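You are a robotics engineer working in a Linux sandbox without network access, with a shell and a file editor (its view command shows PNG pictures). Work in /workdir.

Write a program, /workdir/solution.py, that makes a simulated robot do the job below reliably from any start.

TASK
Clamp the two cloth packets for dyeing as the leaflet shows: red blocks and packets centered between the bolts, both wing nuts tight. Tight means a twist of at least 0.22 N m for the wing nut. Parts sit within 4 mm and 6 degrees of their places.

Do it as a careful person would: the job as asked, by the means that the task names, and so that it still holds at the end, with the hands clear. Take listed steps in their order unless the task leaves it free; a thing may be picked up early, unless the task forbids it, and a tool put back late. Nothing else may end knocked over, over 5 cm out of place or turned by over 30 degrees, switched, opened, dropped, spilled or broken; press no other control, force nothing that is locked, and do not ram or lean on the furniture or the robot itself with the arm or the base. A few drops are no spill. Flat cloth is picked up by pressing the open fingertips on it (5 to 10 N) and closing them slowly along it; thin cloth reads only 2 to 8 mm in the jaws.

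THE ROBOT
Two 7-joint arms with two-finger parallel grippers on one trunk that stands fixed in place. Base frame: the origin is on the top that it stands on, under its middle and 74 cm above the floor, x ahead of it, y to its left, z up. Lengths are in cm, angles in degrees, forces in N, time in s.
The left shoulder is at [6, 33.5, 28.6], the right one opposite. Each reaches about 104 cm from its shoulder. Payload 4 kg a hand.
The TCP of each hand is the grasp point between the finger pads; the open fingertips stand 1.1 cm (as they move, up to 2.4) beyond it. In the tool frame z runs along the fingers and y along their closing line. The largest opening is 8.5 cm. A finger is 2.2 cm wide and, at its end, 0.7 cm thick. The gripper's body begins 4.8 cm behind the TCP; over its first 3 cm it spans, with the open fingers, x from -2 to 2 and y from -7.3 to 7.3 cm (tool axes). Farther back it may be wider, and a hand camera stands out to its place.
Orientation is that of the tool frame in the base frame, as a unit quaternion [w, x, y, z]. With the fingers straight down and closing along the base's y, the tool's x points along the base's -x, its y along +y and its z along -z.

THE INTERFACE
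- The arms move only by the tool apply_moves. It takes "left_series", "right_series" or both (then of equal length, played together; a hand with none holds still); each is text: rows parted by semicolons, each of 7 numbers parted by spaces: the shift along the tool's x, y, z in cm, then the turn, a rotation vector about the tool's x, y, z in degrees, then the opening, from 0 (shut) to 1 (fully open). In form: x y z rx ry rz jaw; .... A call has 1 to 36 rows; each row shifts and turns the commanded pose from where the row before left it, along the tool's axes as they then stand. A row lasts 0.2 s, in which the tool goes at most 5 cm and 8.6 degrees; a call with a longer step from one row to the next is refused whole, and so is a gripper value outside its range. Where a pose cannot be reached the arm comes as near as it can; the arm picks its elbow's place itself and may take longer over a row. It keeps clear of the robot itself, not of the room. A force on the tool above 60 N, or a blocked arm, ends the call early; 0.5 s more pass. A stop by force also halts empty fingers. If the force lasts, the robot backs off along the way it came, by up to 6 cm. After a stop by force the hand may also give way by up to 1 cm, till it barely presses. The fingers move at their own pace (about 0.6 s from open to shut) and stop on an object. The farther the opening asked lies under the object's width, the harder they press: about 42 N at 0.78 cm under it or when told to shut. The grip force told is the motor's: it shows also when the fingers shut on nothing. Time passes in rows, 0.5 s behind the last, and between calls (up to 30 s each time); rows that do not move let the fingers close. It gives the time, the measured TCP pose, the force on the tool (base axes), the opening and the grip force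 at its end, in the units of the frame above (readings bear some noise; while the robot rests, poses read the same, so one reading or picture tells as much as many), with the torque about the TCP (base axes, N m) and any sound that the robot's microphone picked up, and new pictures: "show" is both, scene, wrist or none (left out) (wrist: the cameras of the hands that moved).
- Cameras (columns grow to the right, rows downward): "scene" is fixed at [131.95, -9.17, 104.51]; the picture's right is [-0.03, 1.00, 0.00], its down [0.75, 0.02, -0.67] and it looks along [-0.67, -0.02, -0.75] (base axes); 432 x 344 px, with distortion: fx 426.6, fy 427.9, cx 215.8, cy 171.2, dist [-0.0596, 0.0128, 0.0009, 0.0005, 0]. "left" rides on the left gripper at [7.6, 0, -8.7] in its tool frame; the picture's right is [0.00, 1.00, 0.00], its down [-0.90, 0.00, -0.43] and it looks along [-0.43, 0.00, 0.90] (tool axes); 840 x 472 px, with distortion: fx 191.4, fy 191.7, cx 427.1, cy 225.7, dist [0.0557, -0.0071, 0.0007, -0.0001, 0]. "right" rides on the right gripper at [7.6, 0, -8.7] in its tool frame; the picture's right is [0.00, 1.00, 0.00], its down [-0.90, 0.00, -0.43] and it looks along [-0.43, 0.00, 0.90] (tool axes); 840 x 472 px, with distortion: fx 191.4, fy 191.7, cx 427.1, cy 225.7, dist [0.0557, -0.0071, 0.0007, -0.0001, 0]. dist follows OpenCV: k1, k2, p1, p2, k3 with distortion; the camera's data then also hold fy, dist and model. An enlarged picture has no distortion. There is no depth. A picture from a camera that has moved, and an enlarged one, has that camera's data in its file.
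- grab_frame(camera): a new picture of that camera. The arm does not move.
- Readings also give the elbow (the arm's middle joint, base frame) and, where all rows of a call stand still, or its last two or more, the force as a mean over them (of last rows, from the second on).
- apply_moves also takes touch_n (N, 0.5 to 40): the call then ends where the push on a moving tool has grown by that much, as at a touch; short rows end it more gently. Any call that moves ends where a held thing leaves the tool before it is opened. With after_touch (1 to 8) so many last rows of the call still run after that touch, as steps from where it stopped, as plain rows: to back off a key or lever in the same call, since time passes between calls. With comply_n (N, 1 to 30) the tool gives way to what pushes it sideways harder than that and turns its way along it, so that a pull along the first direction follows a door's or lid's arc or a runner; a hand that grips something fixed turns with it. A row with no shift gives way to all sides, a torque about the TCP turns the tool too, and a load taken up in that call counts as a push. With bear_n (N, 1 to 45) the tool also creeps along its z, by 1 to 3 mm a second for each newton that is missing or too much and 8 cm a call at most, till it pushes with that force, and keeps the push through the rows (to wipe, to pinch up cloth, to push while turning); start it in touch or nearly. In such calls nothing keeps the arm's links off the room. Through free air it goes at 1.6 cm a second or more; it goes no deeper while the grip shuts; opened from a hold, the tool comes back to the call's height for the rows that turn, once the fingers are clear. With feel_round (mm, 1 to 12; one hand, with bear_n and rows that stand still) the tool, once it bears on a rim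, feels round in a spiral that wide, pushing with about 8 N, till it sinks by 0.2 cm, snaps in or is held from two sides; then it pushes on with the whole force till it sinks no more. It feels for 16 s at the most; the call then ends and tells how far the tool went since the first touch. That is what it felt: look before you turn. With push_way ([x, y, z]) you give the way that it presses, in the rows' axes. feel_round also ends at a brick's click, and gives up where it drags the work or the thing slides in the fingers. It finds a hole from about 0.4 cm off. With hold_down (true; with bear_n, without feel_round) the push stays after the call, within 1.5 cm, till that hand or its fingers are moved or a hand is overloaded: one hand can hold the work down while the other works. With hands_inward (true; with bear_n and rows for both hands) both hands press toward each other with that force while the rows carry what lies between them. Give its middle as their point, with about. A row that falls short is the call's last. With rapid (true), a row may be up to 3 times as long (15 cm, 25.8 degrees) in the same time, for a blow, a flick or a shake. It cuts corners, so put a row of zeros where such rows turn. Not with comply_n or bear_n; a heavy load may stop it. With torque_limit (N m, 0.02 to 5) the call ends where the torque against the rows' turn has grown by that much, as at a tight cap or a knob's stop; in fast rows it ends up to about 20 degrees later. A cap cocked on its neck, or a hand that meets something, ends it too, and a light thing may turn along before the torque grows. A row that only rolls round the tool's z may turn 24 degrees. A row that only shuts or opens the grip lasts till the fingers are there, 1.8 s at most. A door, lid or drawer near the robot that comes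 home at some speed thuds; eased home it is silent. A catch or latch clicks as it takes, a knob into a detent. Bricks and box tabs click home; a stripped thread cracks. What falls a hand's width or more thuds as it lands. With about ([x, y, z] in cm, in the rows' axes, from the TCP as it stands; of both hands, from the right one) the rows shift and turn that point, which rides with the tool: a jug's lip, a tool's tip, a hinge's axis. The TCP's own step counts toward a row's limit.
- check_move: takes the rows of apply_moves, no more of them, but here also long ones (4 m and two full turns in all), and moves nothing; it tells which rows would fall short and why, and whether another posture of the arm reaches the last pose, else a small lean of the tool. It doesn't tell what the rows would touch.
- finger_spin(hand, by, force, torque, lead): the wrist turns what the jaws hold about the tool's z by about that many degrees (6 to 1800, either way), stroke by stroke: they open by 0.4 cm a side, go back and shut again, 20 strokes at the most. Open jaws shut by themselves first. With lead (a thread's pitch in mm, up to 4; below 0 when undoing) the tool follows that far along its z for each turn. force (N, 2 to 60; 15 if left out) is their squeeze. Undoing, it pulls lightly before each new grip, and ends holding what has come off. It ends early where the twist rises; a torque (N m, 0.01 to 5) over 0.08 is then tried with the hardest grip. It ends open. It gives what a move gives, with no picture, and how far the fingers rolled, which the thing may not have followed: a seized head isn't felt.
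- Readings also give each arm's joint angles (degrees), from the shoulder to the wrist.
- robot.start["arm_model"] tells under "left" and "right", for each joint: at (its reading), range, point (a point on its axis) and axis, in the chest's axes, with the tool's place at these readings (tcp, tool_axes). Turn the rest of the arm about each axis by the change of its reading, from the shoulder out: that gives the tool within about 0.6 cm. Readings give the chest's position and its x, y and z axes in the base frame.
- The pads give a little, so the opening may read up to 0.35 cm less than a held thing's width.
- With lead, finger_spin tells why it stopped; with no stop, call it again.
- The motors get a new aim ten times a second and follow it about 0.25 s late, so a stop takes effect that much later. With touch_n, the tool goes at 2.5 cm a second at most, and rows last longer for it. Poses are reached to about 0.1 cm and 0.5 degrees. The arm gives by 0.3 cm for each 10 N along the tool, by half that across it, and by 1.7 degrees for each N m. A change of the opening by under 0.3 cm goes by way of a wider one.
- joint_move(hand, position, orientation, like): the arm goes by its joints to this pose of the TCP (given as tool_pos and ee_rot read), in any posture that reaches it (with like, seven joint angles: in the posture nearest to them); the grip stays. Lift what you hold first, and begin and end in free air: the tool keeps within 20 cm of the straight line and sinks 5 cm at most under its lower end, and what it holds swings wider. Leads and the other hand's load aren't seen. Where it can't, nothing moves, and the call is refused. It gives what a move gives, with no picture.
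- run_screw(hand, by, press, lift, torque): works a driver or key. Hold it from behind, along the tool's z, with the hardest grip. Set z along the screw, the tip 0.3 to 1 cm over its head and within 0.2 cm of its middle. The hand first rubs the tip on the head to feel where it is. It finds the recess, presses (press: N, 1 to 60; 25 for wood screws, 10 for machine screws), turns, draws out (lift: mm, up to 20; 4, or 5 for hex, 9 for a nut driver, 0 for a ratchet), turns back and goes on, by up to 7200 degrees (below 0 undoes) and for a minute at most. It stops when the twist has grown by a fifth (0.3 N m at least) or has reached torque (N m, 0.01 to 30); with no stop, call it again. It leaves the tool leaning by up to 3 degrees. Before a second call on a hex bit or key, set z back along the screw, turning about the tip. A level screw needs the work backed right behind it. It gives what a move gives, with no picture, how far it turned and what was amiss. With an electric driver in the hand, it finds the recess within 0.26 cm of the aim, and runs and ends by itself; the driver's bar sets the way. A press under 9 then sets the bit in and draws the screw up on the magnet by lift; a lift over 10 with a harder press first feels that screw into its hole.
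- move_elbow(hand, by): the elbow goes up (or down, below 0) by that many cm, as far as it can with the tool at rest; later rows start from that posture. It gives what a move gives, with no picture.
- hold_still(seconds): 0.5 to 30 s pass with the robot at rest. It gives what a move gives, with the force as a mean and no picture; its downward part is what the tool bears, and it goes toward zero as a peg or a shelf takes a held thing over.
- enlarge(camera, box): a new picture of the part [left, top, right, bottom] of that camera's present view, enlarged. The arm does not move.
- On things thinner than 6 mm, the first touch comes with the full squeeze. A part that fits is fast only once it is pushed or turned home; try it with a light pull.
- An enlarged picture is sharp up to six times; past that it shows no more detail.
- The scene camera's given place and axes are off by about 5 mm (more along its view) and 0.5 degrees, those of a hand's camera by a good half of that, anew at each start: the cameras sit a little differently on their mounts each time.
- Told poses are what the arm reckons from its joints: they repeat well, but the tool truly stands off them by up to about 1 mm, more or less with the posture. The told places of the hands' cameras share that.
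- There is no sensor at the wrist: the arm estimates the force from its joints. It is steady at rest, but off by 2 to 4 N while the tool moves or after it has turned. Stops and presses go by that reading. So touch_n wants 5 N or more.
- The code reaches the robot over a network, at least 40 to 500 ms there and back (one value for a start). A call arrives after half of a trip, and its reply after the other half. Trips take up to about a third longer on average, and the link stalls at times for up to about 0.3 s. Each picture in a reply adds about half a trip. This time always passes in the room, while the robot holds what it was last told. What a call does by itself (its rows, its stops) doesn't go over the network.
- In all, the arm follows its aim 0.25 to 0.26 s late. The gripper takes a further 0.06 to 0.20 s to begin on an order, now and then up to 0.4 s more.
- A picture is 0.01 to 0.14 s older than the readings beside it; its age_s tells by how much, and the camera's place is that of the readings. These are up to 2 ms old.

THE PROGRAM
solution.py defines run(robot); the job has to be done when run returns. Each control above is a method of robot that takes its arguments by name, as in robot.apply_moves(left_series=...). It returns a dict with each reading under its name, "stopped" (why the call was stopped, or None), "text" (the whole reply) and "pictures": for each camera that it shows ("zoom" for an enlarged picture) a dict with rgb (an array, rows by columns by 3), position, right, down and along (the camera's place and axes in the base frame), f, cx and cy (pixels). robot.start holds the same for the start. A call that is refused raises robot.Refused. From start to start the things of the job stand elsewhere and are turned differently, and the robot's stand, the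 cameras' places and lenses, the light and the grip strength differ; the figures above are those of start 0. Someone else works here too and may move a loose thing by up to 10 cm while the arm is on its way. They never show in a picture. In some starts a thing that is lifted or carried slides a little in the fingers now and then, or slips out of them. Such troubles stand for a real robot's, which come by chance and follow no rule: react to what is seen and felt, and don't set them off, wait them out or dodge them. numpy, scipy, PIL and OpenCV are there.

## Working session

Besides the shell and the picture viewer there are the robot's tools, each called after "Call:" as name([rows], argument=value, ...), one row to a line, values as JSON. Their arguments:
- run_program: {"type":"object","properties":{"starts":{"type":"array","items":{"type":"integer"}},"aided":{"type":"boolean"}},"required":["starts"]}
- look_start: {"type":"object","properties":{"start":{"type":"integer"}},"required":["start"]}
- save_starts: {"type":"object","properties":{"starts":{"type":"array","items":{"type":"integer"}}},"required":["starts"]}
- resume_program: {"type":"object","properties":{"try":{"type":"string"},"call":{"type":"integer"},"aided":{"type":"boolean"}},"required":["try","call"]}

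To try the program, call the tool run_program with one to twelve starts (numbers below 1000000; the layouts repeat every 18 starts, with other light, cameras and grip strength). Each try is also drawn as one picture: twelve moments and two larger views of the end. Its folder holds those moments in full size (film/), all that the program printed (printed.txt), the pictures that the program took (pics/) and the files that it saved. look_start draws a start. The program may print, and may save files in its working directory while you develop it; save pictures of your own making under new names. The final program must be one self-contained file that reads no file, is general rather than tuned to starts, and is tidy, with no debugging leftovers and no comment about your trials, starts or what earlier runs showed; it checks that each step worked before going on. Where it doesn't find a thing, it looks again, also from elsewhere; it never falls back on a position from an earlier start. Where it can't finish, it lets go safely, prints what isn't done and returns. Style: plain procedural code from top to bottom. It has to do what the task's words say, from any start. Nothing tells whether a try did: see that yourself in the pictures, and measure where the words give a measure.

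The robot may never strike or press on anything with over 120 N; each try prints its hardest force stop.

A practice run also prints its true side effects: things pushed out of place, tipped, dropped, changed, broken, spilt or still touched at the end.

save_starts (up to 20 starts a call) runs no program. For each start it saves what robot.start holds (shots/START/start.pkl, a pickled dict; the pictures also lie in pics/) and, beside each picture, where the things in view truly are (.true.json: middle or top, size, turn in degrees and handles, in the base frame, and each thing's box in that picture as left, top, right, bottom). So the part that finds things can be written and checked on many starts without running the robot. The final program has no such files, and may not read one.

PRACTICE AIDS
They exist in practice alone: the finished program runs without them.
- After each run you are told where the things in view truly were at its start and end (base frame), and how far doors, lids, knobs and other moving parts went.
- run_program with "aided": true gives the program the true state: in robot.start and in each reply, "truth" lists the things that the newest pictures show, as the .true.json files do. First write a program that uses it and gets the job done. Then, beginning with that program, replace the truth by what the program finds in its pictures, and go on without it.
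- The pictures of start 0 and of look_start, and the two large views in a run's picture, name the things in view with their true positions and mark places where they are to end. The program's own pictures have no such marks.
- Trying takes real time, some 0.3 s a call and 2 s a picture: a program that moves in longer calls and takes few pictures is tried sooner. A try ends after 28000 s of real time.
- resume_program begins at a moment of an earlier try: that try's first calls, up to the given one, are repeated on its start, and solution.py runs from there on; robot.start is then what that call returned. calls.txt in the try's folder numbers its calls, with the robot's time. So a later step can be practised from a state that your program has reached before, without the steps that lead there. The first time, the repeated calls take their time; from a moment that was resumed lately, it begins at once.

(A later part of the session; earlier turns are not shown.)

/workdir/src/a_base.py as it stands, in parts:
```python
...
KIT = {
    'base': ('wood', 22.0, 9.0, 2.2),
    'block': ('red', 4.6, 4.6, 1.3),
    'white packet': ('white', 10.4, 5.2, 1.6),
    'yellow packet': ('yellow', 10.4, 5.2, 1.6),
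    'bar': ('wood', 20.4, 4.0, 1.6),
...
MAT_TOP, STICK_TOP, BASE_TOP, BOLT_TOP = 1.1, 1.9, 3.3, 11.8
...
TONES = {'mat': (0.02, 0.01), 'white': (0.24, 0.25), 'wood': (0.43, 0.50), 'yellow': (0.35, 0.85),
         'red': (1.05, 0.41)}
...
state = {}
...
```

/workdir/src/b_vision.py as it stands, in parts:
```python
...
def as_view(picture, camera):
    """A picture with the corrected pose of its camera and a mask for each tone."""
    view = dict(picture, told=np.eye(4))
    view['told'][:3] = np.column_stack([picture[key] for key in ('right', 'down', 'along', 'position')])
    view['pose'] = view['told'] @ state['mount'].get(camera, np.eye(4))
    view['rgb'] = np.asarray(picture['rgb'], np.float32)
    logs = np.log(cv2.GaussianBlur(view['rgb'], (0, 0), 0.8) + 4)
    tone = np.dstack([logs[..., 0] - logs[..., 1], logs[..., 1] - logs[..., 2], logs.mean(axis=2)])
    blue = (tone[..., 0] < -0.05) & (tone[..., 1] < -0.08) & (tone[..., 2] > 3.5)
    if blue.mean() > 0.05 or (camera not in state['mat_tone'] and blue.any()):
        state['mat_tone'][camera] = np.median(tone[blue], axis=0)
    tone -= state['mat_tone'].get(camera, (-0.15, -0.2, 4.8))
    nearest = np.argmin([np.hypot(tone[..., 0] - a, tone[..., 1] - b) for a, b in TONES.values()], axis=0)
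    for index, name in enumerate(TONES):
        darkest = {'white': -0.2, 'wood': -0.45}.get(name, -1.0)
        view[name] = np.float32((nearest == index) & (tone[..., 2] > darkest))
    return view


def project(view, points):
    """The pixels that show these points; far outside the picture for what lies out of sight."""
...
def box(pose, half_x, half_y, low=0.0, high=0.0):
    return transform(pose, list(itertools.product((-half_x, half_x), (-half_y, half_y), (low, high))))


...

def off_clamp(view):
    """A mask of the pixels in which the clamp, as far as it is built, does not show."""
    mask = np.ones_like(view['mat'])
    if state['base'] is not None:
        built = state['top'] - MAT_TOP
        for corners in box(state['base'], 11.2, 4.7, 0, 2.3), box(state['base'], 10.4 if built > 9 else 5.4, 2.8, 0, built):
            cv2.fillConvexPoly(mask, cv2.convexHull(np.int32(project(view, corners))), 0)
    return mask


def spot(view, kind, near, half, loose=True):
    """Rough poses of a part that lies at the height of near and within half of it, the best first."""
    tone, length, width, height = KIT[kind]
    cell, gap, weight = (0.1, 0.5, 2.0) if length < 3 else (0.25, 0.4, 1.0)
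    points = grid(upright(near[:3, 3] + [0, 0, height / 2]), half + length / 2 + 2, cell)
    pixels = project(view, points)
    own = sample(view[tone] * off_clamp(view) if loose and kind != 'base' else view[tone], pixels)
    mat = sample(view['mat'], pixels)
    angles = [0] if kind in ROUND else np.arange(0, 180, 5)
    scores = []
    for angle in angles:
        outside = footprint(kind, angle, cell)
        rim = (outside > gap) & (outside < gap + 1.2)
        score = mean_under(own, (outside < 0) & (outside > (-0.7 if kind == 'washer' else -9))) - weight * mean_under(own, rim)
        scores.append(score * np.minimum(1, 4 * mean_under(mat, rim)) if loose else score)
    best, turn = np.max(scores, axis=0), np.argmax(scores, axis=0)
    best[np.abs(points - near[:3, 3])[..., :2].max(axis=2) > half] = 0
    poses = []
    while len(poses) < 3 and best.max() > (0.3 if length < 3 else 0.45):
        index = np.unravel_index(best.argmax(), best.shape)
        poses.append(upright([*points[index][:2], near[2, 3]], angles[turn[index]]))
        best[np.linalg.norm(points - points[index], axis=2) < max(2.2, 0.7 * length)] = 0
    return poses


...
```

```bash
        print('Gave up: %s. Not done: %s.' % (trouble, ', '.join(to_do)))
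    try:
        let_go()
        for hand in sorted(state['working']):
            park(hand)
    except (RuntimeError, robot.Refused) as trouble:
        print('The hands could not be taken clear:', trouble)
E
sed -i "s/^PITCH = 0.125/PITCH = 0.125\nNUT_OPENING = 5.4       # lets the fingers pass round the wings\nTWIST = 0.38            # N m that a nut must bear, with a margin over what is asked/" src/a_base.py
cat > src/hooks.py <<'E'


# ======== development hooks (not in the final program)
import pickle as _pk, time as _time, traceback as _tb
_LOG = open('log.txt', 'w')
_REC = []
np.set_printoptions(precision=2, suppress=True, linewidth=200)
def _log(*a):
    print('%6.1f' % state.get('now', {}).get('t', 0), *a, file=_LOG, flush=True)
def _fmt(v):
    if isinstance(v, np.ndarray) and v.shape == (4, 4):
        if v[2, 2] < 0: n = numbers(v @ FINGERS_DOWN); return 'D[%.2f %.2f %.2f|h%.1f t%.1f]' % (*v[:3, 3], heading(v), tilt(v))
        return '[%.2f %.2f %.2f|h%.1f t%.1f]' % (*v[:3, 3], heading(v), tilt(v))
    if isinstance(v, dict): return 'view%s' % v.get('n', '')
    if isinstance(v, (list, tuple)): return '(' + ' '.join(_fmt(x) for x in v) + ')'
    if isinstance(v, np.ndarray) and v.size > 8: return 'arr'
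    if isinstance(v, float): return '%.2f' % v
    return str(v)
_NAMES = {'block': 'resist block', 'white packet': 'cloth packet', 'yellow packet': 'cloth packet', 'bar': 'clamp bar', 'washer': 'steel washer', 'nut': 'wing nut', 'base': 'clamp base'}
def _true(kind, near):
    T = [t for t in state['now'].get('truth') or [] if t['name'] == _NAMES[kind]]
    if not T or near is None: return ''
    t = min(T, key=lambda t: np.linalg.norm(np.array(t['centre']) - near[:3, 3]))
    return 'TRUE %s y%s t%s z%s' % (t['centre'], t['yaw'], t['tilt'], t['foot_top_z'][0])
_N = [0]
_call0 = call
_prev = {}
def call(name, **a):
    r = _call0(name, **a); _N[0] += 1
    for h in HANDS:
        if h + '_series' in a:
            _log('   #%d' % _N[0], h[0], len(a[h + '_series'].split(';')), {k: v for k, v in a.items() if 'series' not in k} or '', _fmt(tool(h)), 'w', r[h + '_grip_width'], 'F', r[h + '_force'], 'Tz', r[h + '_wrist_torque'][2], 'J7', r[h + '_joint angles'][6], (r['stopped'] or '')[:150],
                 [l for l in r['text'].split('\n') if not l.startswith(('left', 'right', 'chest', 't:', 'stopped'))] or '')
    if r.get('truth'):
        s = sorted((t['name'][-6:], *t['centre'], t.get('yaw'), t.get('tilt')) for t in r['truth'] if t['name'] in _NAMES.values())
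        ch = [x for x in s if x not in _prev]
        _prev.update({x: 1 for x in s})
        if ch: _log('        truth', ' '.join('%s(%s %s %s y%s t%s)' % x for x in ch))
    return r
_as_view0 = as_view
def as_view(picture, camera):
    v = _as_view0(picture, camera); v['n'] = _N[0]
    _REC.append(dict(n=_N[0], camera=camera, pic={k: x for k, x in picture.items() if k != 'rgb'}, now={k: x for k, x in state['now'].items() if k not in ('pictures', 'text', 'arm_model')},
                     st=_pk.dumps({k: state[k] for k in ('base', 'top', 'nuts', 'held', 'mount', 'mat_tone', 'shoulder')})))
    return v
def _wrap(name):
    f = globals()[name]
    def g(*a, **k):
        t0 = _time.process_time()
        if name in ('install', 'run_down', 'tighten', 'set_down', 'place', 'let_go', 'calibrate'): _log('==', name, _fmt(a))
        r = f(*a, **k)
        x = ''
        if name == 'measure': x = _true(a[1], r if r is not None else a[2])
        if name == 'measure_held': x = ('world ' + _fmt(tool(a[0]) @ r) if r is not None else '') + ' ' + _true(a[1], tool(a[0]) @ a[2])
        if name in ('fix_base', 'calibrate', 'sight_bolt'): x = _fmt(state['base']) + ' ' + _true('base', state['base'])
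        if name == 'calibrate': x += str(numbers(state['mount'][a[0]]))
        if name == 'fit':
            if a[2]: _log('      fit', a[1], 'share %.2f' % r[1])
        elif name == 'find_circle': _log('      circle', _fmt(a[0]), a[2], _fmt(r))
        else: _log(name, _fmt(a), '->', _fmt(r), x, 'cpu %.1f' % (_time.process_time() - t0))
        return r
    globals()[name] = g
for _n in 'install run_down tighten set_down place let_go calibrate measure measure_held fix_base sight_bolt fit find_circle spot plan_grasp pick reach_nut twist find_on_clamp'.split(): _wrap(_n)
_print0 = print
def print(*a, **k):
    if 'file' not in k: _print0('%.0f' % state['now']['t'], *[str(x)[:110] for x in a]); _log('!!', *a)
    else: _print0(*a, **k)
_run0 = run
def run(robot):
    try: _run0(robot)
    except Exception:
        _log(_tb.format_exc()); _print0(_tb.format_exc()[-400:])
    _pk.dump(_REC, open('rec.pkl', 'wb'))
E
cat > build.sh <<'E'
#!/bin/bash
cd /workdir; cat src/a_base.py src/b_vision.py src/c_task.py > src/main.py
if [ "$1" = dev ]; then cat src/main.py src/hooks.py $2 > solution.py; else cp src/main.py solution.py; fi
python3 -m py_compile solution.py && python3 -m pyflakes src/main.py 2>/dev/null; wc -l solution.py
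E
chmod +x build.sh; ./build.sh dev
cat > t6.py <<'E'
import sys,pickle,json,time,glob,types;sys.path.insert(0,'src')
from main import *
import main
np.set_printoptions(precision=2,suppress=True)
N={'block': 'resist block', 'white packet': 'cloth packet', 'yellow packet': 'cloth packet', 'bar': 'clamp bar', 'washer': 'steel washer', 'nut': 'wing nut', 'base': 'clamp base'}
for s in sys.argv[1:]:
    d=pickle.load(open(f'shots/{s}/start.pkl','rb'));T=json.load(open(f'shots/{s}/pics/000_scene.true.json'))['things']
    begin(types.SimpleNamespace(start=d))
    for cam in('scene','left','right'):
        t0=time.time();state['base']=None
        v=as_view(d['pictures'][cam],cam);out=[]
        ok=adopt_base(v,upright([52,0,1.1],90),40)
        B=[t for t in T if t['name']=='clamp base'][0]
        out.append('base '+(str((state['base'][:2,3]-B['centre'][:2]).round(1))+'%.0f'%wrap(heading(state['base'])-B['yaw'],180) if ok else '--'))
        if not ok or cam!='scene': state['base']=upright([*B['centre'][:2],1.1],B['yaw'])
        for k in list(N)[:-1]:
            P=spot(v,k,state['base'],48)
            out.append(k[:6]+' '+' '.join('%.1f'%min([np.linalg.norm(p[:2,3]-t['centre'][:2]) for t in T if t['name']==N[k]]+[99]) for p in P))
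        print(s,cam,' | '.join(out),'%.1fs'%(time.time()-t0))
E
python3 t6.py 0 1 2 3 4 5 8 9 15 16
```

```text
1131 solution.py
0 scene base [2.5 0.4]0 | block 2.4 2.5 | white  2.7 50.8 72.1 | yellow 2.8 | bar 2.1 | washer 2.0 1.9 39.4 | nut  7.8s
0 left base [0.4 0.2]0 | block 0.3 0.3 | white  0.9 15.5 67.8 | yellow 0.3 | bar 0.2 | washer 0.6 0.6 9.6 | nut 0.3 0.2 8.6s
0 right base [0.7 0.5]-1 | block 0.3 0.5 | white  0.8 26.1 16.5 | yellow 0.6 | bar 0.5 | washer 1.3 1.3 10.0 | nut 0.6 0.8 8.6s
1 scene base [-1.8  0. ]-0 | block 1.5 1.6 | white  2.6 53.0 46.2 | yellow 0.6 | bar 1.1 | washer 2.0 2.0 51.3 | nut 0.9 1.0 8.2s
1 left base [-0.2 -0.9]-0 | block 1.1 1.3 | white  1.2 30.6 24.5 | yellow 1.1 | bar 1.3 | washer 0.8 1.4 35.9 | nut 0.5 0.9 8.6s
1 right base [0.1 0.5]1 | block 0.5 0.4 | white  0.6 67.6 11.2 | yellow 0.4 | bar 0.4 | washer 1.1 6.9 34.3 | nut 0.3 7.9s
2 scene base [-0.8 -0.7]-1 | block 0.5 0.7 | white  1.3 59.4 17.0 | yellow 0.3 | bar 0.8 24.8 | washer 1.1 0.9 50.6 | nut 0.4 0.5 8.4s
2 left base [0.3 0.3]0 | block 0.8 1.0 | white  0.8 9.5 11.9 | yellow 1.0 | bar 25.2 24.4 | washer 0.6 19.6 14.9 | nut 0.4 0.4 8.3s
2 right base [ 0.3 -0.3]-0 | block 0.3 0.4 | white  0.5 67.0 66.1 | yellow 0.2 | bar 25.7 6.3 | washer 0.4 0.9 6.0 | nut 1.2 1.2 8.3s
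3 scene base -- | block 0.9 0.9 | white  0.8 34.0 70.0 | yellow 1.7 | bar  | washer 6.3 18.8 19.9 | nut 0.9 7.9s
3 left base [-0.2  0.3]-0 | block 0.3 0.5 | white  0.8 21.3 16.9 | yellow 0.4 | bar 0.2 22.3 | washer 0.2 0.3 37.7 | nut 0.5 0.4 45.5 9.1s
3 right base [-0.2 -0.1]-0 | block 0.3 0.4 | white  0.4 61.7 68.8 | yellow 0.4 | bar 0.7 32.7 | washer 1.2 1.1 16.7 | nut 0.3 0.5 8.1s
4 scene base [-0.2 -0.9]1 | block 0.5 0.6 | white  0.3 69.9 60.2 | yellow 1.2 | bar 0.5 | washer 0.6 0.4 20.6 | nut 0.9 0.5 9.0s
4 left base [-0.5  0. ]-0 | block 0.5 0.7 | white  0.0 19.1 23.0 | yellow 0.9 | bar 22.3 25.0 36.8 | washer 0.4 0.4 34.0 | nut 0.6 0.6 8.1s
4 right base [-0.1 -0.9]-0 | block 0.4 0.4 | white  0.5 67.7 66.8 | yellow 0.4 | bar 35.6 49.8 0.6 | washer 0.4 0.1 6.0 | nut 0.9 0.9 8.3s
5 scene base [-0.4  0.6]0 | block 0.7 0.6 | white  0.3 23.8 69.2 | yellow 0.6 | bar 0.9 | washer 1.6 1.5 19.8 | nut 1.0 1.2 8.6s
5 left base [ 0.4 -0.4]-0 | block 0.8 0.9 | white  0.8 68.8 20.3 | yellow 0.2 | bar 0.8 | washer 0.4 0.5 35.3 | nut 0.1 0.2 8.9s
5 right base [0.3 0.3]0 | block 0.4 0.5 | white  0.5 67.4 31.1 | yellow 0.3 | bar 0.3 40.4 28.6 | washer 1.2 0.8 32.1 | nut 0.0 0.1 9.1s
8 scene base [-0.9 -0.6]1 | block 1.3 1.5 | white  1.3 19.1 14.1 | yellow 1.5 | bar 1.5 | washer 1.7 1.6 57.9 | nut 2.5 8.8s
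8 left base [0.3 0.3]0 | block 0.1 0.4 | white  0.4 67.8 23.9 | yellow 0.0 | bar 4.1 27.7 19.6 | washer 0.5 0.2 18.3 | nut 0.4 9.1s
8 right base [0.3 0.3]-0 | block 0.5 0.3 | white  0.2 54.7 68.3 | yellow 0.2 | bar 7.9 34.0 | washer 1.8 1.6 9.8 | nut 0.9 0.8 8.5s
9 scene base [-1.6 -1.7]1 | block 1.8 1.9 | white  2.4 69.0 34.1 | yellow 1.6 | bar 1.1 | washer 1.5 1.5 23.0 | nut 1.1 1.1 7.8s
9 left base [ 0.2 -0.4]-0 | block 1.7 1.4 | white  0.5 29.8 36.9 | yellow 0.7 | bar  | washer 1.2 1.8 14.1 | nut 0.7 0.5 7.6s
9 right base [-0.   0.1]0 | block 0.2 0.4 | white  0.5 67.5 11.5 | yellow 0.2 | bar  | washer 1.1 9.0 6.0 | nut 0.3 7.4s
15 scene base [-0.5 -2.1]-0 | block 1.1 1.3 | white  1.0 59.5 13.0 | yellow 1.0 | bar 1.1 | washer 1.1 1.3 22.6 | nut 0.9 1.1 7.6s
15 left base [ 0.1 -0.2]-0 | block 0.4 0.5 | white  0.3 10.9 25.3 | yellow 0.1 | bar 0.2 24.9 | washer 0.7 0.8 21.2 | nut 0.5 0.2 8.0s
15 right base [0.2 0.2]-0 | block 0.1 0.2 | white  0.4 26.9 67.1 | yellow 0.1 | bar 0.1 | washer 47.9 16.6 1.5 | nut 0.5 0.8 9.2s
16 scene base [-0.9  1. ]1 | block 0.6 0.5 | white  0.4 24.1 67.9 | yellow 0.5 | bar 0.9 | washer 1.4 1.6 10.5 | nut 0.9 7.0s
16 left base [-0.4 -0.5]0 | block 0.5 0.7 | white  1.6 70.9 21.7 | yellow 0.5 | bar 0.5 | washer 1.0 0.7 18.8 | nut 0.9 0.8 8.3s
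16 right base [0.8 0.5]0 | block 0.6 1.0 | white  0.8 68.9 68.1 | yellow 0.8 | bar 2.5 28.9 | washer 1.8 1.4 24.2 | nut 0.8 0.7 8.6s
```

```bash
cd /workdir && python3 - <<'E'
import re
s=open('src/b_vision.py').read()
old=s[s.index("def off_clamp(view):"):s.index("def spot(")]
new='''def loose_area(view, kind):
    """A mask of where a loose part may show: off the clamp and, unless it is of wood, over the mat."""
    mask = np.ones_like(view['mat'])
    mat = cv2.morphologyEx(np.uint8(view['mat']), cv2.MORPH_OPEN, np.ones((3, 3), np.uint8))
    mat *= abs(view['shade']) < 0.6
    patches = cv2.findContours(cv2.dilate(mat, None), cv2.RETR_EXTERNAL, cv2.CHAIN_APPROX_SIMPLE)[0]
    if patches and KIT[kind][0] in ('white', 'yellow'):
        largest = max(map(cv2.contourArea, patches))
        corners = np.vstack([patch for patch in patches if cv2.contourArea(patch) >= largest / 4])
        mask = cv2.fillConvexPoly(0 * mask, cv2.convexHull(corners), 1)
    if kind != 'base':
        stack = box(state['base'], 10.4 if state['top'] > 10 else 5.4, 2.8, 0, state['top'] - MAT_TOP)
        for corners in box(state['base'], 11.2, 4.7, 0, 2.3), stack:
            cv2.fillConvexPoly(mask, cv2.convexHull(np.int32(project(view, corners))), 0)
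    return mask


'''
s=s.replace(old,new)
s=s.replace("view[tone] * off_clamp(view) if loose and kind != 'base' else view[tone]","view[tone] * loose_area(view, kind) if loose else view[tone]")
s=s.replace("""    for index, name in enumerate(TONES):
        darkest""","""    view['shade'] = tone[..., 2]
    for index, name in enumerate(TONES):
        darkest""").replace("(tone[..., 2] > darkest)","(view['shade'] > darkest)")
s=s.replace("best.max() > (0.3 if length < 3 else 0.45)","best.max() > (0.3 if length < 3 else 0.4 if kind == 'base' else 0.58)")
open('src/b_vision.py','w').write(s)
E
./build.sh dev; wc -l src/*.py; python3 t6.py 0 2 3 4 8 9 15 16 | cut -c1-150
```

```text
1139 solution.py
   251 src/a_base.py
   266 src/b_vision.py
   549 src/c_task.py
    73 src/hooks.py
  1066 src/main.py
  2205 total
0 scene base [2.5 0.4]0 | block 2.4 2.5 | white  2.7 | yellow 2.8 | bar 2.1 | washer 2.0 1.9 39.4 | nut  7.2s
0 left base [0.4 0.2]0 | block 0.3 0.3 | white  0.9 | yellow 0.3 | bar 0.2 | washer 0.6 0.6 9.6 | nut 0.3 0.2 7.6s
0 right base [0.7 0.5]-1 | block 0.3 0.5 | white  0.8 | yellow 0.6 | bar 0.5 | washer 1.3 1.3 46.8 | nut 0.6 0.8 7.2s
2 scene base [-0.8 -0.7]-1 | block 0.5 0.7 | white  1.3 | yellow 0.3 | bar 0.8 | washer 1.1 0.9 50.6 | nut 0.4 0.5 8.1s
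2 left base [0.3 0.3]0 | block 0.8 1.0 | white  0.8 | yellow 1.0 | bar 25.2 24.4 | washer 0.6 19.6 14.9 | nut 0.4 0.4 8.6s
2 right base [ 0.3 -0.3]-0 | block 0.3 0.4 | white  0.5 | yellow 0.2 | bar  | washer 0.4 0.9 6.0 | nut 1.2 1.2 8.3s
3 scene base -- | block 0.9 0.9 | white  0.8 34.0 | yellow 1.7 | bar  | washer 6.3 19.9 24.9 | nut 0.9 9.3s
3 left base [-0.2  0.3]-0 | block 0.3 0.5 | white  0.8 | yellow 0.4 | bar 0.2 | washer 0.2 0.3 21.0 | nut 0.5 0.4 45.5 9.1s
3 right base [-0.2 -0.1]-0 | block 0.3 0.4 | white  0.4 | yellow 0.4 | bar 0.7 | washer 1.2 1.1 23.3 | nut 0.3 0.5 9.3s
4 scene base [-0.2 -0.9]1 | block 0.5 0.6 | white  0.3 | yellow 1.2 | bar  | washer 0.6 0.4 43.1 | nut 0.9 0.5 8.4s
4 left base [-0.5  0. ]-0 | block 0.5 0.7 | white  0.0 | yellow 0.9 | bar 22.3 25.0 | washer 0.4 0.4 34.0 | nut 0.6 0.6 8.8s
4 right base [-0.1 -0.9]-0 | block 0.4 0.4 | white  0.5 | yellow 0.4 | bar  | washer 0.4 0.1 6.0 | nut 0.9 0.9 8.1s
8 scene base [-0.9 -0.6]1 | block 1.3 1.5 | white  1.3 | yellow 1.5 | bar 1.5 | washer 1.7 1.6 6.9 | nut 2.5 8.0s
8 left base [0.3 0.3]0 | block 0.1 0.4 | white  0.4 | yellow 0.0 | bar 4.1 | washer 0.5 0.2 18.3 | nut 0.4 8.0s
8 right base [0.3 0.3]-0 | block 0.5 0.3 | white  0.2 | yellow 0.2 | bar  | washer 1.8 1.6 9.8 | nut 0.9 0.8 7.8s
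9 scene base [-1.6 -1.7]1 | block 1.8 1.9 | white  2.4 | yellow 1.6 | bar 1.1 | washer 1.5 1.5 3.7 | nut 1.1 1.1 8.3s
9 left base [ 0.2 -0.4]-0 | block 1.7 1.4 | white  0.5 | yellow 0.7 | bar  | washer 1.2 1.8 14.1 | nut 0.7 0.5 9.1s
9 right base [-0.   0.1]0 | block 0.2 0.4 | white  0.5 | yellow 0.2 | bar  | washer 1.1 9.0 6.0 | nut 0.3 8.4s
15 scene base [-0.5 -2.1]-0 | block 1.1 1.3 | white  1.0 | yellow 1.0 | bar 1.1 | washer 1.1 1.3 63.5 | nut 0.9 1.1 8.5s
15 left base [ 0.1 -0.2]-0 | block 0.4 0.5 | white  0.3 | yellow 0.1 | bar 0.2 | washer 0.7 0.8 21.2 | nut 0.5 0.2 8.7s
15 right base [0.2 0.2]-0 | block 0.1 0.2 | white  0.4 | yellow 0.1 | bar 0.1 | washer 47.9 1.5 11.9 | nut 0.5 0.8 8.8s
16 scene base [-0.9  1. ]1 | block 0.6 0.5 | white  0.4 | yellow 0.5 | bar 0.9 | washer 1.4 1.6 10.5 | nut 0.9 8.4s
16 left base [-0.4 -0.5]0 | block 0.5 0.7 | white  1.6 | yellow 0.5 | bar 0.5 | washer 1.0 0.7 63.9 | nut 0.9 0.8 9.8s
16 right base [0.8 0.5]0 | block 0.6 1.0 | white  0.8 | yellow 0.8 | bar 2.5 | washer 1.8 1.4 24.2 | nut 0.8 0.7 8.7s
```

Call:
run_program(starts=[11], aided=true)

```text
start 11: the program ran to its end; ended at 423 s after 259 calls; force stops 0; side effects: none; picture: runs/016_start11/film.png
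truly, at the start (base frame, cm): resist block middle [58.5, -19.0, 1.8], turned 90.0 degrees; cloth packet middle [41.5, -23.0, 1.9], turned 93.0 degrees; cloth packet middle [50.0, -23.0, 1.9], turned 86.0 degrees; resist block middle [57.7, -28.9, 1.8], turned -40.0 degrees; clamp bar middle [62.2, 1.3, 1.9], turned -63.0 degrees; steel washer middle [58.5, 20.0, 2.0], turned 90.0 degrees; steel washer middle [50.5, 20.0, 2.0], turned 90.0 degrees; wing nut middle [58.5, 28.0, 2.2], turned 110.0 degrees; wing nut middle [50.5, 28.0, 2.2], turned 130.0 degrees; clamp base middle [46.5, 0.0, 6.4], turned 90.0 degrees; project board middle [50.5, 0.0, 1.0], turned 90.0 degrees; clamp leaflet middle [17.4, -5.1, 13.3], turned 94.0 degrees
truly, at the end (base frame, cm): resist block middle [30.1, 7.8, 0.7], turned -70.0 degrees; cloth packet middle [46.2, 0.2, 5.4], turned 90.0 degrees; cloth packet middle [46.4, 0.1, 7.0], turned 90.0 degrees; resist block middle [46.1, 0.1, 3.9], turned 47.0 degrees; clamp bar middle [62.2, 1.3, 1.9], turned -63.0 degrees; steel washer middle [58.5, 20.0, 2.0], turned 90.0 degrees; steel washer middle [50.5, 20.0, 2.0], turned 90.0 degrees; wing nut middle [58.5, 28.0, 2.2], turned 110.0 degrees; wing nut middle [50.5, 28.0, 2.2], turned 130.0 degrees; yellow t-shirt middle [32.7, 57.1, 3.2], its own corners (two of the hem, then the upper outer ends) [[40.6, 57.5, 0.1], [33.4, 56.7, 0.1], [27.8, 66.9, 0.1], [38.2, 49.4, 0.1]], the middle of its top edge [24.3, 59.3, 0.5], 20% lying open
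54 Trying again: a move was stopped: stopped in row 15 (right hand): the held thing left the tool; the commanded pose is now th
262 Trying again: no block is to be found
279 Trying again: no block is to be found
297 Trying again: no block is to be found
314 Trying again: no block is to be found
332 Trying again: no block is to be found
349 Trying again: no block is to be found
366 Trying again: no block is to be found
384 Trying again: no block is to be found
401 Trying again: no block is to be found
418 Trying again: no block is to be found
419 Gave up: the block could not be put in its place. Not done: block, bar, washer, washer, nut, nut, tightening t
```

```bash
cd /workdir; grep -v '^ *[0-9.]* *\(circle\|fit\)' runs/016_start11/log.txt | cut -c1-240 | sed -n 1,150p
```

```text
   6.3    #1 l 28  D[38.94 45.62 32.98|h19.9 t0.2] w 8.53 F [-6.0, -0.7, -5.2] Tz -0.3 J7 1.4  
   6.3         truth  block(57.7 -28.9 1.8 y-40.0 t0)  block(58.5 -19.0 1.8 y90.0 t0) mp bar(62.2 1.3 1.9 y-63.0 t0) ng nut(50.5 28.0 2.2 y130.0 t0) ng nut(58.5 28.0 2.2 y110.0 t0) p base(46.5 0.0 6.4 y90.0 t0) packet(41.5 -23.0 1.9 y93.0 t
  12.5    #2 r 28  D[39.01 -45.55 33.01|h-20.2 t0.3] w 8.53 F [-0.2, 4.5, 2.1] Tz -0.3 J7 1.3  
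  12.5 spot (view3 base [52.00 0.00 1.10|h90.0 t0.0] 40) -> ([46.50 1.00 1.10|h90.0 t0.0])  cpu 1.2
  12.5 measure (view3 base [46.50 1.00 1.10|h90.0 t0.0]) -> [46.20 1.28 1.10|h90.3 t0.0]  cpu 0.0
  12.5 == calibrate (left)
  17.7    #4 l 16  D[43.27 -2.85 18.04|h55.3 t0.1] w 8.53 F [-5.6, -0.1, -4.0] Tz -0.31 J7 -107.4  
  17.7 spot (view5 base [46.20 1.28 1.10|h90.3 t0.0] 4) -> ([46.70 -0.72 1.10|h90.0 t0.0])  cpu 0.4
  17.7 measure (view5 base [46.70 -0.72 1.10|h90.0 t0.0]) -> [46.69 -0.43 1.10|h90.3 t0.0] TRUE [46.5, 0.0, 6.4] y90.0 t0 z1.1 cpu 0.0
  20.9    #6 l 9  D[41.67 -0.45 18.01|h0.1 t0.2] w 8.53 F [-5.2, 0.7, -3.9] Tz -0.33 J7 -59.7  
  20.9 spot (view7 base [46.69 -0.43 1.10|h90.3 t0.0] 4) -> ([45.94 -0.68 1.10|h90.0 t0.0])  cpu 0.3
  20.9 measure (view7 base [45.94 -0.68 1.10|h90.0 t0.0]) -> [46.21 -0.50 1.10|h90.3 t0.0] TRUE [46.5, 0.0, 6.4] y90.0 t0 z1.1 cpu 0.0
  23.7    #8 l 9  D[43.32 3.62 18.02|h-54.8 t0.3] w 8.53 F [-4.6, -1.0, -3.3] Tz -0.34 J7 -8.4  
  23.7 spot (view9 base [46.21 -0.50 1.10|h90.3 t0.0] 4) -> ([45.96 -0.00 1.10|h90.0 t0.0])  cpu 0.3
  23.7 measure (view9 base [45.96 -0.00 1.10|h90.0 t0.0]) -> [45.93 -0.12 1.10|h90.3 t0.0] TRUE [46.5, 0.0, 6.4] y90.0 t0 z1.1 cpu 0.0
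  23.7 calibrate (left) -> True [46.40 -0.02 1.10|h90.2 t0.0] TRUE [46.5, 0.0, 6.4] y90.0 t0 z1.1[-0.41 -0.17  0.2   0.3  -0.11  0.02] cpu 1.8
  23.7 == calibrate (right)
  28.8    #10 l 15  D[39.02 45.48 32.97|h20.0 t0.2] w 8.53 F [-5.7, 0.3, -4.0] Tz -0.4 J7 -2.6  
  32.4    #11 r 15  D[43.60 -4.08 18.04|h55.3 t0.1] w 8.53 F [0.3, 4.2, 2.5] Tz -0.13 J7 4.2  
  32.4 spot (view12 base [46.40 -0.02 1.10|h90.2 t0.0] 4) -> ([46.90 0.23 1.10|h90.0 t0.0])  cpu 0.3
  32.4 measure (view12 base [46.90 0.23 1.10|h90.0 t0.0]) -> [46.85 0.09 1.10|h90.2 t0.0] TRUE [46.5, 0.0, 6.4] y90.0 t0 z1.1 cpu 0.0
  35.4    #13 r 9  D[41.90 0.06 18.05|h0.2 t0.3] w 8.53 F [1.0, 2.8, 1.7] Tz -0.22 J7 -48.0  
  35.4 spot (view14 base [46.85 0.09 1.10|h90.2 t0.0] 4) -> ([46.85 -0.41 1.10|h90.0 t0.0])  cpu 0.3
  35.4 measure (view14 base [46.85 -0.41 1.10|h90.0 t0.0]) -> [46.82 -0.04 1.10|h90.1 t0.0] TRUE [46.5, 0.0, 6.4] y90.0 t0 z1.1 cpu 0.0
  38.3    #15 r 9  D[43.98 4.04 18.03|h-54.8 t0.3] w 8.53 F [0.1, 2.5, 2.9] Tz -0.13 J7 -97.2  
  38.3 spot (view16 base [46.82 -0.04 1.10|h90.1 t0.0] 4) -> ([46.32 -0.54 1.10|h90.0 t0.0])  cpu 0.2
  38.3 measure (view16 base [46.32 -0.54 1.10|h90.0 t0.0]) -> [46.36 -0.35 1.10|h90.2 t0.0] TRUE [46.5, 0.0, 6.4] y90.0 t0 z1.1 cpu 0.0
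  38.3 calibrate (right) -> True [46.37 0.06 1.10|h90.0 t0.0] TRUE [46.5, 0.0, 6.4] y90.0 t0 z1.1[-0.35  0.45 -0.11 -0.21  0.08  0.04] cpu 1.9
  38.3 == install (block 3.30 0)
  38.3 spot (view17 block [46.37 0.06 1.10|h90.0 t0.0] 48) -> ()  cpu 0.1
  38.3 spot (view18 block [46.37 0.06 1.10|h90.0 t0.0] 48) -> ([58.62 -18.69 1.10|h0.0 t0.0] [57.87 -28.69 1.10|h0.0 t0.0])  cpu 0.1
  42.5    #19 r 11  D[51.34 -20.76 18.04|h15.5 t0.2] w 8.53 F [1.5, 4.9, 1.4] Tz -0.13 J7 -5.8  
  42.5 spot (view20 block [58.62 -18.69 1.10|h0.0 t0.0] 4) -> ([58.37 -18.94 1.10|h0.0 t0.0])  cpu 0.0
  42.5 measure (view20 block [58.37 -18.94 1.10|h0.0 t0.0]) -> [58.33 -18.95 1.10|h0.0 t0.0] TRUE [58.5, -19.0, 1.8] y90.0 t0 z1.1 cpu 0.0
  42.5 plan_grasp (right block [58.33 -18.95 1.10|h0.0 t0.0] view20) -> (D[58.33 -18.95 3.44|h15.0 t0.0] 6.60)  cpu 0.2
  44.8    #21 r 6  D[58.35 -18.93 6.97|h15.1 t0.2] w 6.64 F [-0.1, 3.8, 2.4] Tz -0.21 J7 -7.9  
  44.8 measure (view22 block [58.33 -18.95 1.10|h0.0 t0.0]) -> [58.32 -18.95 1.10|h0.0 t0.0] TRUE [58.5, -19.0, 1.8] y90.0 t0 z1.1 cpu 0.0
  47.3    #23 r 9 {'touch_n': 8} D[58.37 -18.96 3.47|h15.2 t0.1] w 6.6 F [2.1, 0.1, 2.5] Tz 0.12 J7 -8.3  
  49.1    #24 r 2  D[58.38 -18.97 3.48|h15.1 t0.2] w 4.44 F [0.5, 0.0, 1.5] Tz 0.2 J7 -8.4  
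  49.1         truth  block(58.5 -18.9 1.8 y90.0 t0)
  50.3    #25 r 3  D[58.36 -18.91 6.97|h15.1 t0.2] w 4.44 F [0.7, 0.5, -1.7] Tz 0.05 J7 -7.9  
  50.3         truth  block(58.4 -18.9 5.3 y90.0 t0)
  50.3 pick (right block [58.33 -18.95 1.10|h0.0 t0.0] view20) -> D[-0.03 0.00 2.38|h0.0 t0.0]  cpu 0.4
  50.3 == place (right block 3.30 0)
  53.9    #26 r 15  D[41.36 0.08 18.02|h0.1 t0.4] w 0.0 F [-0.2, -0.7, 0.3] Tz -0.09 J7 -48.0 stopped in row 15 (right hand): the held thing left the tool; the commanded pose is now the measured one 
  53.9         truth  block(32.1 10.6 2.4 y-56.0 t111)
  53.9 !! Trying again: a move was stopped: stopped in row 15 (right hand): the held thing left the tool; the commanded pose is now the measured one
  53.9 == let_go ()
  55.1    #27 r 2  D[41.36 0.08 18.01|h0.2 t0.4] w 1.48 F [0.2, -1.0, 0.9] Tz -0.04 J7 -48.0  
  55.1         truth  block(30.1 7.8 0.7 y-70.0 t180)
  55.9    #28 r 1  D[41.36 0.08 18.01|h0.2 t0.4] w 1.48 F [0.3, -1.8, 1.0] Tz -0.03 J7 -48.0  
  55.9 let_go () -> None  cpu 0.0
  57.0    #29 r 3  D[41.36 0.08 18.01|h0.2 t0.4] w 1.48 F [0.8, -1.0, 1.2] Tz 0.01 J7 -48.0  
  57.0 fix_base (view30) -> True [46.37 0.06 1.10|h90.1 t0.0] TRUE [46.5, 0.0, 6.4] y90.0 t0 z1.1 cpu 0.1
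  57.0 spot (view30 block [46.37 0.06 3.30|h90.1 t0.0] 5) -> ()  cpu 0.0
  57.0 find_on_clamp (right block 3.30 0) -> None  cpu 0.1
  57.0 spot (view31 block [46.37 0.06 1.10|h90.1 t0.0] 48) -> ([57.12 -29.19 1.10|h0.0 t0.0])  cpu 0.1
  59.9    #32 r 9  D[49.57 -29.91 18.08|h4.8 t0.5] w 1.48 F [0.8, 0.9, 0.4] Tz -0.06 J7 -2.7  
  59.9 spot (view33 block [57.12 -29.19 1.10|h0.0 t0.0] 4) -> ([57.62 -28.69 1.10|h0.0 t0.0])  cpu 0.0
  59.9 measure (view33 block [57.62 -28.69 1.10|h0.0 t0.0]) -> [57.51 -28.80 1.10|h0.0 t0.0] TRUE [57.7, -28.9, 1.8] y-40.0 t0 z1.1 cpu 0.0
  59.9 plan_grasp (right block [57.51 -28.80 1.10|h0.0 t0.0] view33) -> (D[57.51 -28.80 3.44|h0.0 t0.0] 6.60)  cpu 0.2
  62.0    #34 r 6  D[57.66 -28.75 7.04|h0.0 t0.3] w 6.64 F [0.7, -0.9, 1.4] Tz -0.05 J7 -8.1  
  62.0 measure (view35 block [57.51 -28.80 1.10|h0.0 t0.0]) -> [57.51 -28.83 1.10|h0.0 t0.0] TRUE [57.7, -28.9, 1.8] y-40.0 t0 z1.1 cpu 0.0
  63.0    #36 r 1  D[57.52 -28.86 6.98|h-0.1 t0.3] w 6.64 F [0.4, -0.4, 1.5] Tz -0.05 J7 -8.0  
  65.4    #37 r 9 {'touch_n': 8} D[57.53 -28.82 3.44|h0.0 t0.3] w 6.64 F [2.2, 1.7, 0.2] Tz 0.24 J7 -8.2  
  67.2    #38 r 2  D[57.54 -28.82 3.44|h-0.0 t0.2] w 4.48 F [1.9, 1.2, -0.1] Tz 0.19 J7 -8.2  
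  67.2         truth  block(57.7 -28.8 1.8 y-42.0 t1)
  68.4    #39 r 3  D[57.48 -28.86 7.05|h-0.1 t0.3] w 4.48 F [1.0, -1.1, -3.9] Tz 0.11 J7 -7.9  
  68.4         truth  block(57.7 -28.8 5.4 y-42.0 t1)
  68.4 pick (right block [57.51 -28.80 1.10|h0.0 t0.0] view33) -> D[-0.04 0.00 2.34|h0.0 t0.0]  cpu 0.3
  68.4 == place (right block 3.30 0)
  72.4    #40 r 17  D[41.35 0.07 18.03|h0.0 t0.4] w 4.48 F [0.4, -1.5, -1.1] Tz 0.1 J7 -47.0  
  72.4         truth  block(41.5 0.1 16.4 y-42.0 t1)
  72.4 fix_base (view41) -> True [46.36 0.05 1.10|h90.0 t0.0] TRUE [46.5, 0.0, 6.4] y90.0 t0 z1.1 cpu 0.0
  76.2    #42 r 15  D[46.43 0.13 8.21|h89.8 t0.4] w 4.48 F [1.1, -0.5, -1.5] Tz 0.18 J7 31.4  
  76.2         truth  block(46.5 0.3 6.6 y48.0 t1)
  76.2 measure_held (right block D[-0.04 0.00 2.34|h0.0 t0.0]) -> D[0.12 -0.06 2.48|h0.1 t1.8] world [46.39 0.25 5.73|h89.7 t2.0] TRUE [46.5, 0.3, 6.6] y48.0 t1 z5.8 cpu 0.1
  77.2    #44 r 1  D[46.55 -0.06 8.33|h90.3 t0.3] w 4.48 F [1.1, 0.0, -2.4] Tz 0.1 J7 32.0  
  77.2         truth  block(46.6 0.1 6.7 y49.0 t1)
  78.0    #45 r 1  D[46.42 -0.04 8.32|h90.4 t0.4] w 4.48 F [0.0, 0.3, -2.0] Tz 0.17 J7 31.9  
  78.0         truth  block(46.4 0.1 6.7 y49.0 t1)
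  84.0    #46 r 27 {'touch_n': 6} D[46.40 -0.04 5.65|h90.4 t0.3] w 4.48 F [1.5, -0.9, -0.1] Tz -0.06 J7 30.9 stopped in row 27 (right hand): the force on the tool changed by as much as was asked; the commanded pose now lies on the row's lin
  84.0         truth  block(46.4 0.1 4.0 y48.0 t1)
  85.3    #47 r 2  D[46.40 -0.04 5.65|h89.9 t0.3] w 6.04 F [2.0, -0.2, -0.9] Tz 0.12 J7 30.5  
  85.3         truth  block(46.4 0.1 4.0 y47.0 t0)
  85.3 place (right block 3.30 0) -> None  cpu 0.2
  89.3    #48 r 17  D[41.33 0.02 17.95|h0.1 t0.5] w 6.04 F [1.4, 1.8, 1.4] Tz -0.15 J7 -46.9  
  89.3 fix_base (view49) -> True [46.36 0.06 1.10|h90.1 t0.0] TRUE [46.5, 0.0, 6.4] y90.0 t0 z1.1 cpu 0.1
  89.3 spot (view49 block [46.36 0.06 3.30|h90.1 t0.0] 5) -> ([46.36 0.06 3.30|h0.0 t0.0])  cpu 0.0
  89.3 measure (view49 block [46.36 0.06 3.30|h0.0 t0.0]) -> [46.33 0.17 3.30|h0.0 t0.0] TRUE [46.4, 0.1, 4.0] y47.0 t0 z3.3 cpu 0.0
  89.3 find_on_clamp (right block 3.30 0) -> [46.33 0.17 3.30|h0.0 t0.0]  cpu 0.2
  89.3 install (block 3.30 0) -> None  cpu 2.0
  89.3 == install (white packet 4.60 0)
  89.3 spot (view50 white packet [46.36 0.06 1.10|h90.1 t0.0] 48) -> ([41.36 -23.19 1.10|h95.0 t0.0])  cpu 1.9
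  95.1    #51 r 14  D[41.94 -30.78 17.98|h95.1 t0.5] w 6.04 F [1.5, 0.0, 1.1] Tz 0.13 J7 80.9  
  95.1 spot (view52 white packet [41.36 -23.19 1.10|h95.0 t0.0] 4) -> ([41.36 -22.94 1.10|h95.0 t0.0])  cpu 0.2
  95.1 measure (view52 white packet [41.36 -22.94 1.10|h95.0 t0.0]) -> [41.33 -22.91 1.10|h93.0 t0.0] TRUE [41.5, -23.0, 1.9] y93.0 t0 z1.1 cpu 0.0
  95.1 plan_grasp (right white packet [41.33 -22.91 1.10|h93.0 t0.0] view52) -> (D[41.33 -22.91 3.34|h93.0 t0.0] 7.20)  cpu 0.0
  97.4    #53 r 6  D[41.35 -22.92 6.83|h93.0 t0.3] w 7.24 F [-0.5, 0.1, 0.5] Tz -0.04 J7 56.3  
  97.4 measure (view54 white packet [41.33 -22.91 1.10|h93.0 t0.0]) -> [41.35 -22.92 1.10|h93.0 t0.0] TRUE [41.5, -23.0, 1.9] y93.0 t0 z1.1 cpu 0.0
 100.0    #55 r 9 {'touch_n': 8} D[41.35 -22.95 3.29|h93.1 t0.4] w 7.24 F [0.7, 0.2, -0.5] Tz 0.05 J7 53.5  
 101.9    #56 r 2  D[41.36 -22.94 3.33|h93.1 t0.4] w 5.2 F [3.3, 0.5, -2.1] Tz 0.14 J7 53.5  
 101.9         truth packet(41.4 -23.0 1.9 y93.0 t0)
 103.0    #57 r 3  D[41.26 -22.98 6.84|h93.1 t0.4] w 5.2 F [0.6, -0.2, -1.6] Tz 0.2 J7 56.1  
 103.0         truth packet(41.4 -23.0 5.4 y93.0 t0)
 103.0 pick (right white packet [41.33 -22.91 1.10|h93.0 t0.0] view52) -> D[0.03 0.00 2.23|h0.0 t0.0]  cpu 0.1
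 103.0 == place (right white packet 4.60 0)
 107.4    #58 r 19  D[41.28 0.04 17.94|h0.0 t0.4] w 5.2 F [0.8, 0.0, -1.0] Tz 0.01 J7 -46.7  
 107.4         truth packet(41.2 0.1 16.5 y0.0 t1)
 107.4         truth packet(41.2 0.1 16.6 y0.0 t1)
 107.4 fix_base (view59) -> True [46.37 0.07 1.10|h90.0 t0.0] TRUE [46.5, 0.0, 6.4] y90.0 t0 z1.1 cpu 0.1
 111.4    #60 r 15  D[46.32 0.01 9.29|h90.0 t0.4] w 5.2 F [1.1, -1.2, -1.0] Tz 0.11 J7 32.3  
 111.4         truth packet(46.4 0.0 7.9 y90.0 t0)
 111.4 measure_held (right white packet D[0.03 0.00 2.23|h0.0 t0.0]) -> D[-0.10 -0.06 2.38|h0.0 t0.2] world [46.27 -0.09 6.91|h90.0 t0.5] TRUE [46.4, 0.0, 7.9] y90.0 t0 z7.0 cpu 0.1
 112.4    #62 r 1  D[46.44 0.11 9.41|h90.0 t0.4] w 5.2 F [-0.4, -0.2, -1.4] Tz 0.01 J7 32.4  
 112.4         truth packet(46.5 0.0 8.0 y90.0 t0)
 118.3    #63 r 26 {'touch_n': 6} D[46.48 0.17 6.81|h90.0 t0.3] w 5.2 F [1.6, -0.4, 0.8] Tz 0.17 J7 31.5 stopped in row 26 (right hand): the force on the tool changed by as much as was asked; the commanded pose now lies on the row's line, a
 118.3         truth packet(46.5 0.1 5.4 y90.0 t0)
 119.5    #64 r 2  D[46.48 0.17 6.80|h90.0 t0.4] w 6.56 F [2.0, 0.0, 0.4] Tz 0.13 J7 31.5  
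 119.5 place (right white packet 4.60 0) -> None  cpu 0.3
 123.5    #65 r 17  D[41.28 0.03 17.96|h-0.0 t0.2] w 6.56 F [3.2, 1.7, 1.3] Tz 0.03 J7 -46.6  
 123.5 fix_base (view66) -> True [46.37 0.06 1.10|h90.0 t0.0] TRUE [46.5, 0.0, 6.4] y90.0 t0 z1.1 cpu 0.0
 123.5 spot (view66 white packet [46.37 0.06 4.60|h90.0 t0.0] 5) -> ([46.37 0.06 4.60|h90.0 t0.0])  cpu 0.1
 123.5 measure (view66 white packet [46.37 0.06 4.60|h90.0 t0.0]) -> [46.40 0.20 4.60|h89.9 t0.0] TRUE [46.5, 0.1, 5.4] y90.0 t0 z4.6 cpu 0.0
 123.5 find_on_clamp (right white packet 4.60 0) -> [46.40 0.20 4.60|h89.9 t0.0]  cpu 0.3
 123.5 install (white packet 4.60 0) -> None  cpu 3.1
 123.5 == install (yellow packet 6.20 0)
 123.5 spot (view67 yellow packet [46.37 0.06 1.10|h90.0 t0.0] 48) -> ([50.12 -23.19 1.10|h85.0 t0.0])  cpu 2.1
 129.3    #68 r 13  D[49.38 -30.80 18.04|h85.1 t0.2] w 6.56 F [0.4, 0.6, 1.2] Tz -0.03 J7 69.8  
 129.3 spot (view69 yellow packet [50.12 -23.19 1.10|h85.0 t0.0] 4) -> ([49.87 -22.94 1.10|h85.0 t0.0])  cpu 0.2
 129.3 measure (view69 yellow packet [49.87 -22.94 1.10|h85.0 t0.0]) -> [49.82 -22.97 1.10|h86.0 t0.0] TRUE [50.0, -23.0, 1.9] y86.0 t0 z1.1 cpu 0.0
 129.3 plan_grasp (right yellow packet [49.82 -22.97 1.10|h86.0 t0.0] view69) -> (D[49.82 -22.97 3.34|h86.0 t0.0] 7.20)  cpu 0.0
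 131.6    #70 r 6  D[49.80 -22.94 6.81|h85.9 t0.0] w 7.16 F [0.8, -0.9, 1.5] Tz -0.02 J7 55.4  
 131.6 measure (view71 yellow packet [49.82 -22.97 1.10|h86.0 t0.0]) -> [49.83 -22.98 1.10|h85.6 t0.0] TRUE [50.0, -23.0, 1.9] y86.0 t0 z1.1 cpu 0.0
 134.2    #72 r 9 {'touch_n': 8} D[49.82 -23.00 3.40|h85.9 t0.2] w 7.16 F [-1.2, 2.0, 0.5] Tz 0.04 J7 53.8  
 136.0    #73 r 2  D[49.80 -23.02 3.41|h85.9 t0.2] w 5.2 F [-0.4, 2.0, 0.1] Tz 0.1 J7 53.9  
 136.0         truth packet(49.9 -23.0 1.9 y86.0 t0)
 137.2    #74 r 3  D[49.78 -23.04 6.92|h85.9 t0.1] w 5.2 F [0.9, 3.7, -4.7] Tz -0.01 J7 55.4  
 137.2         truth packet(49.8 -23.0 5.4 y86.0 t0)
 137.2 pick (right yellow packet [49.82 -22.97 1.10|h86.0 t0.0] view69) -> D[0.05 0.00 2.31|h0.0 t0.0]  cpu 0.2
 137.2 == place (right yellow packet 6.20 0)
 141.4    #75 r 18  D[41.29 0.05 17.93|h0.5 t0.4] w 5.2 F [0.0, 2.1, -0.8] Tz 0.0 J7 -45.6  
 141.4         truth packet(41.3 0.1 16.4 y0.0 t0)
 141.4 fix_base (view76) -> True [46.38 0.07 1.10|h90.0 t0.0] TRUE [46.5, 0.0, 6.4] y90.0 t0 z1.1 cpu 0.1
 145.0    #77 r 14  D[46.34 -0.00 11.10|h90.2 t0.3] w 5.2 F [-1.1, 2.3, -1.5] Tz 0.1 J7 34.4  
 145.0         truth packet(46.4 0.0 9.6 y90.0 t0)
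 145.0         truth packet(46.3 0.0 9.6 y90.0 t0)
 145.0 measure_held (right yellow packet D[0.05 0.00 2.31|h0.0 t0.0]) -> D[-0.06 -0.11 2.61|h-0.0 t0.0] world [46.25 -0.06 8.49|h90.2 t0.3] TRUE [46.3, 0.0, 9.6] y90.0 t0 z8.8 cpu 0.1
 146.0    #79 r 1  D[46.40 0.12 11.31|h90.0 t0.2] w 5.2 F [-0.2, 1.4, -2.2] Tz 0.07 J7 34.5  
 146.0         truth packet(46.4 0.2 9.8 y90.0 t0)
```

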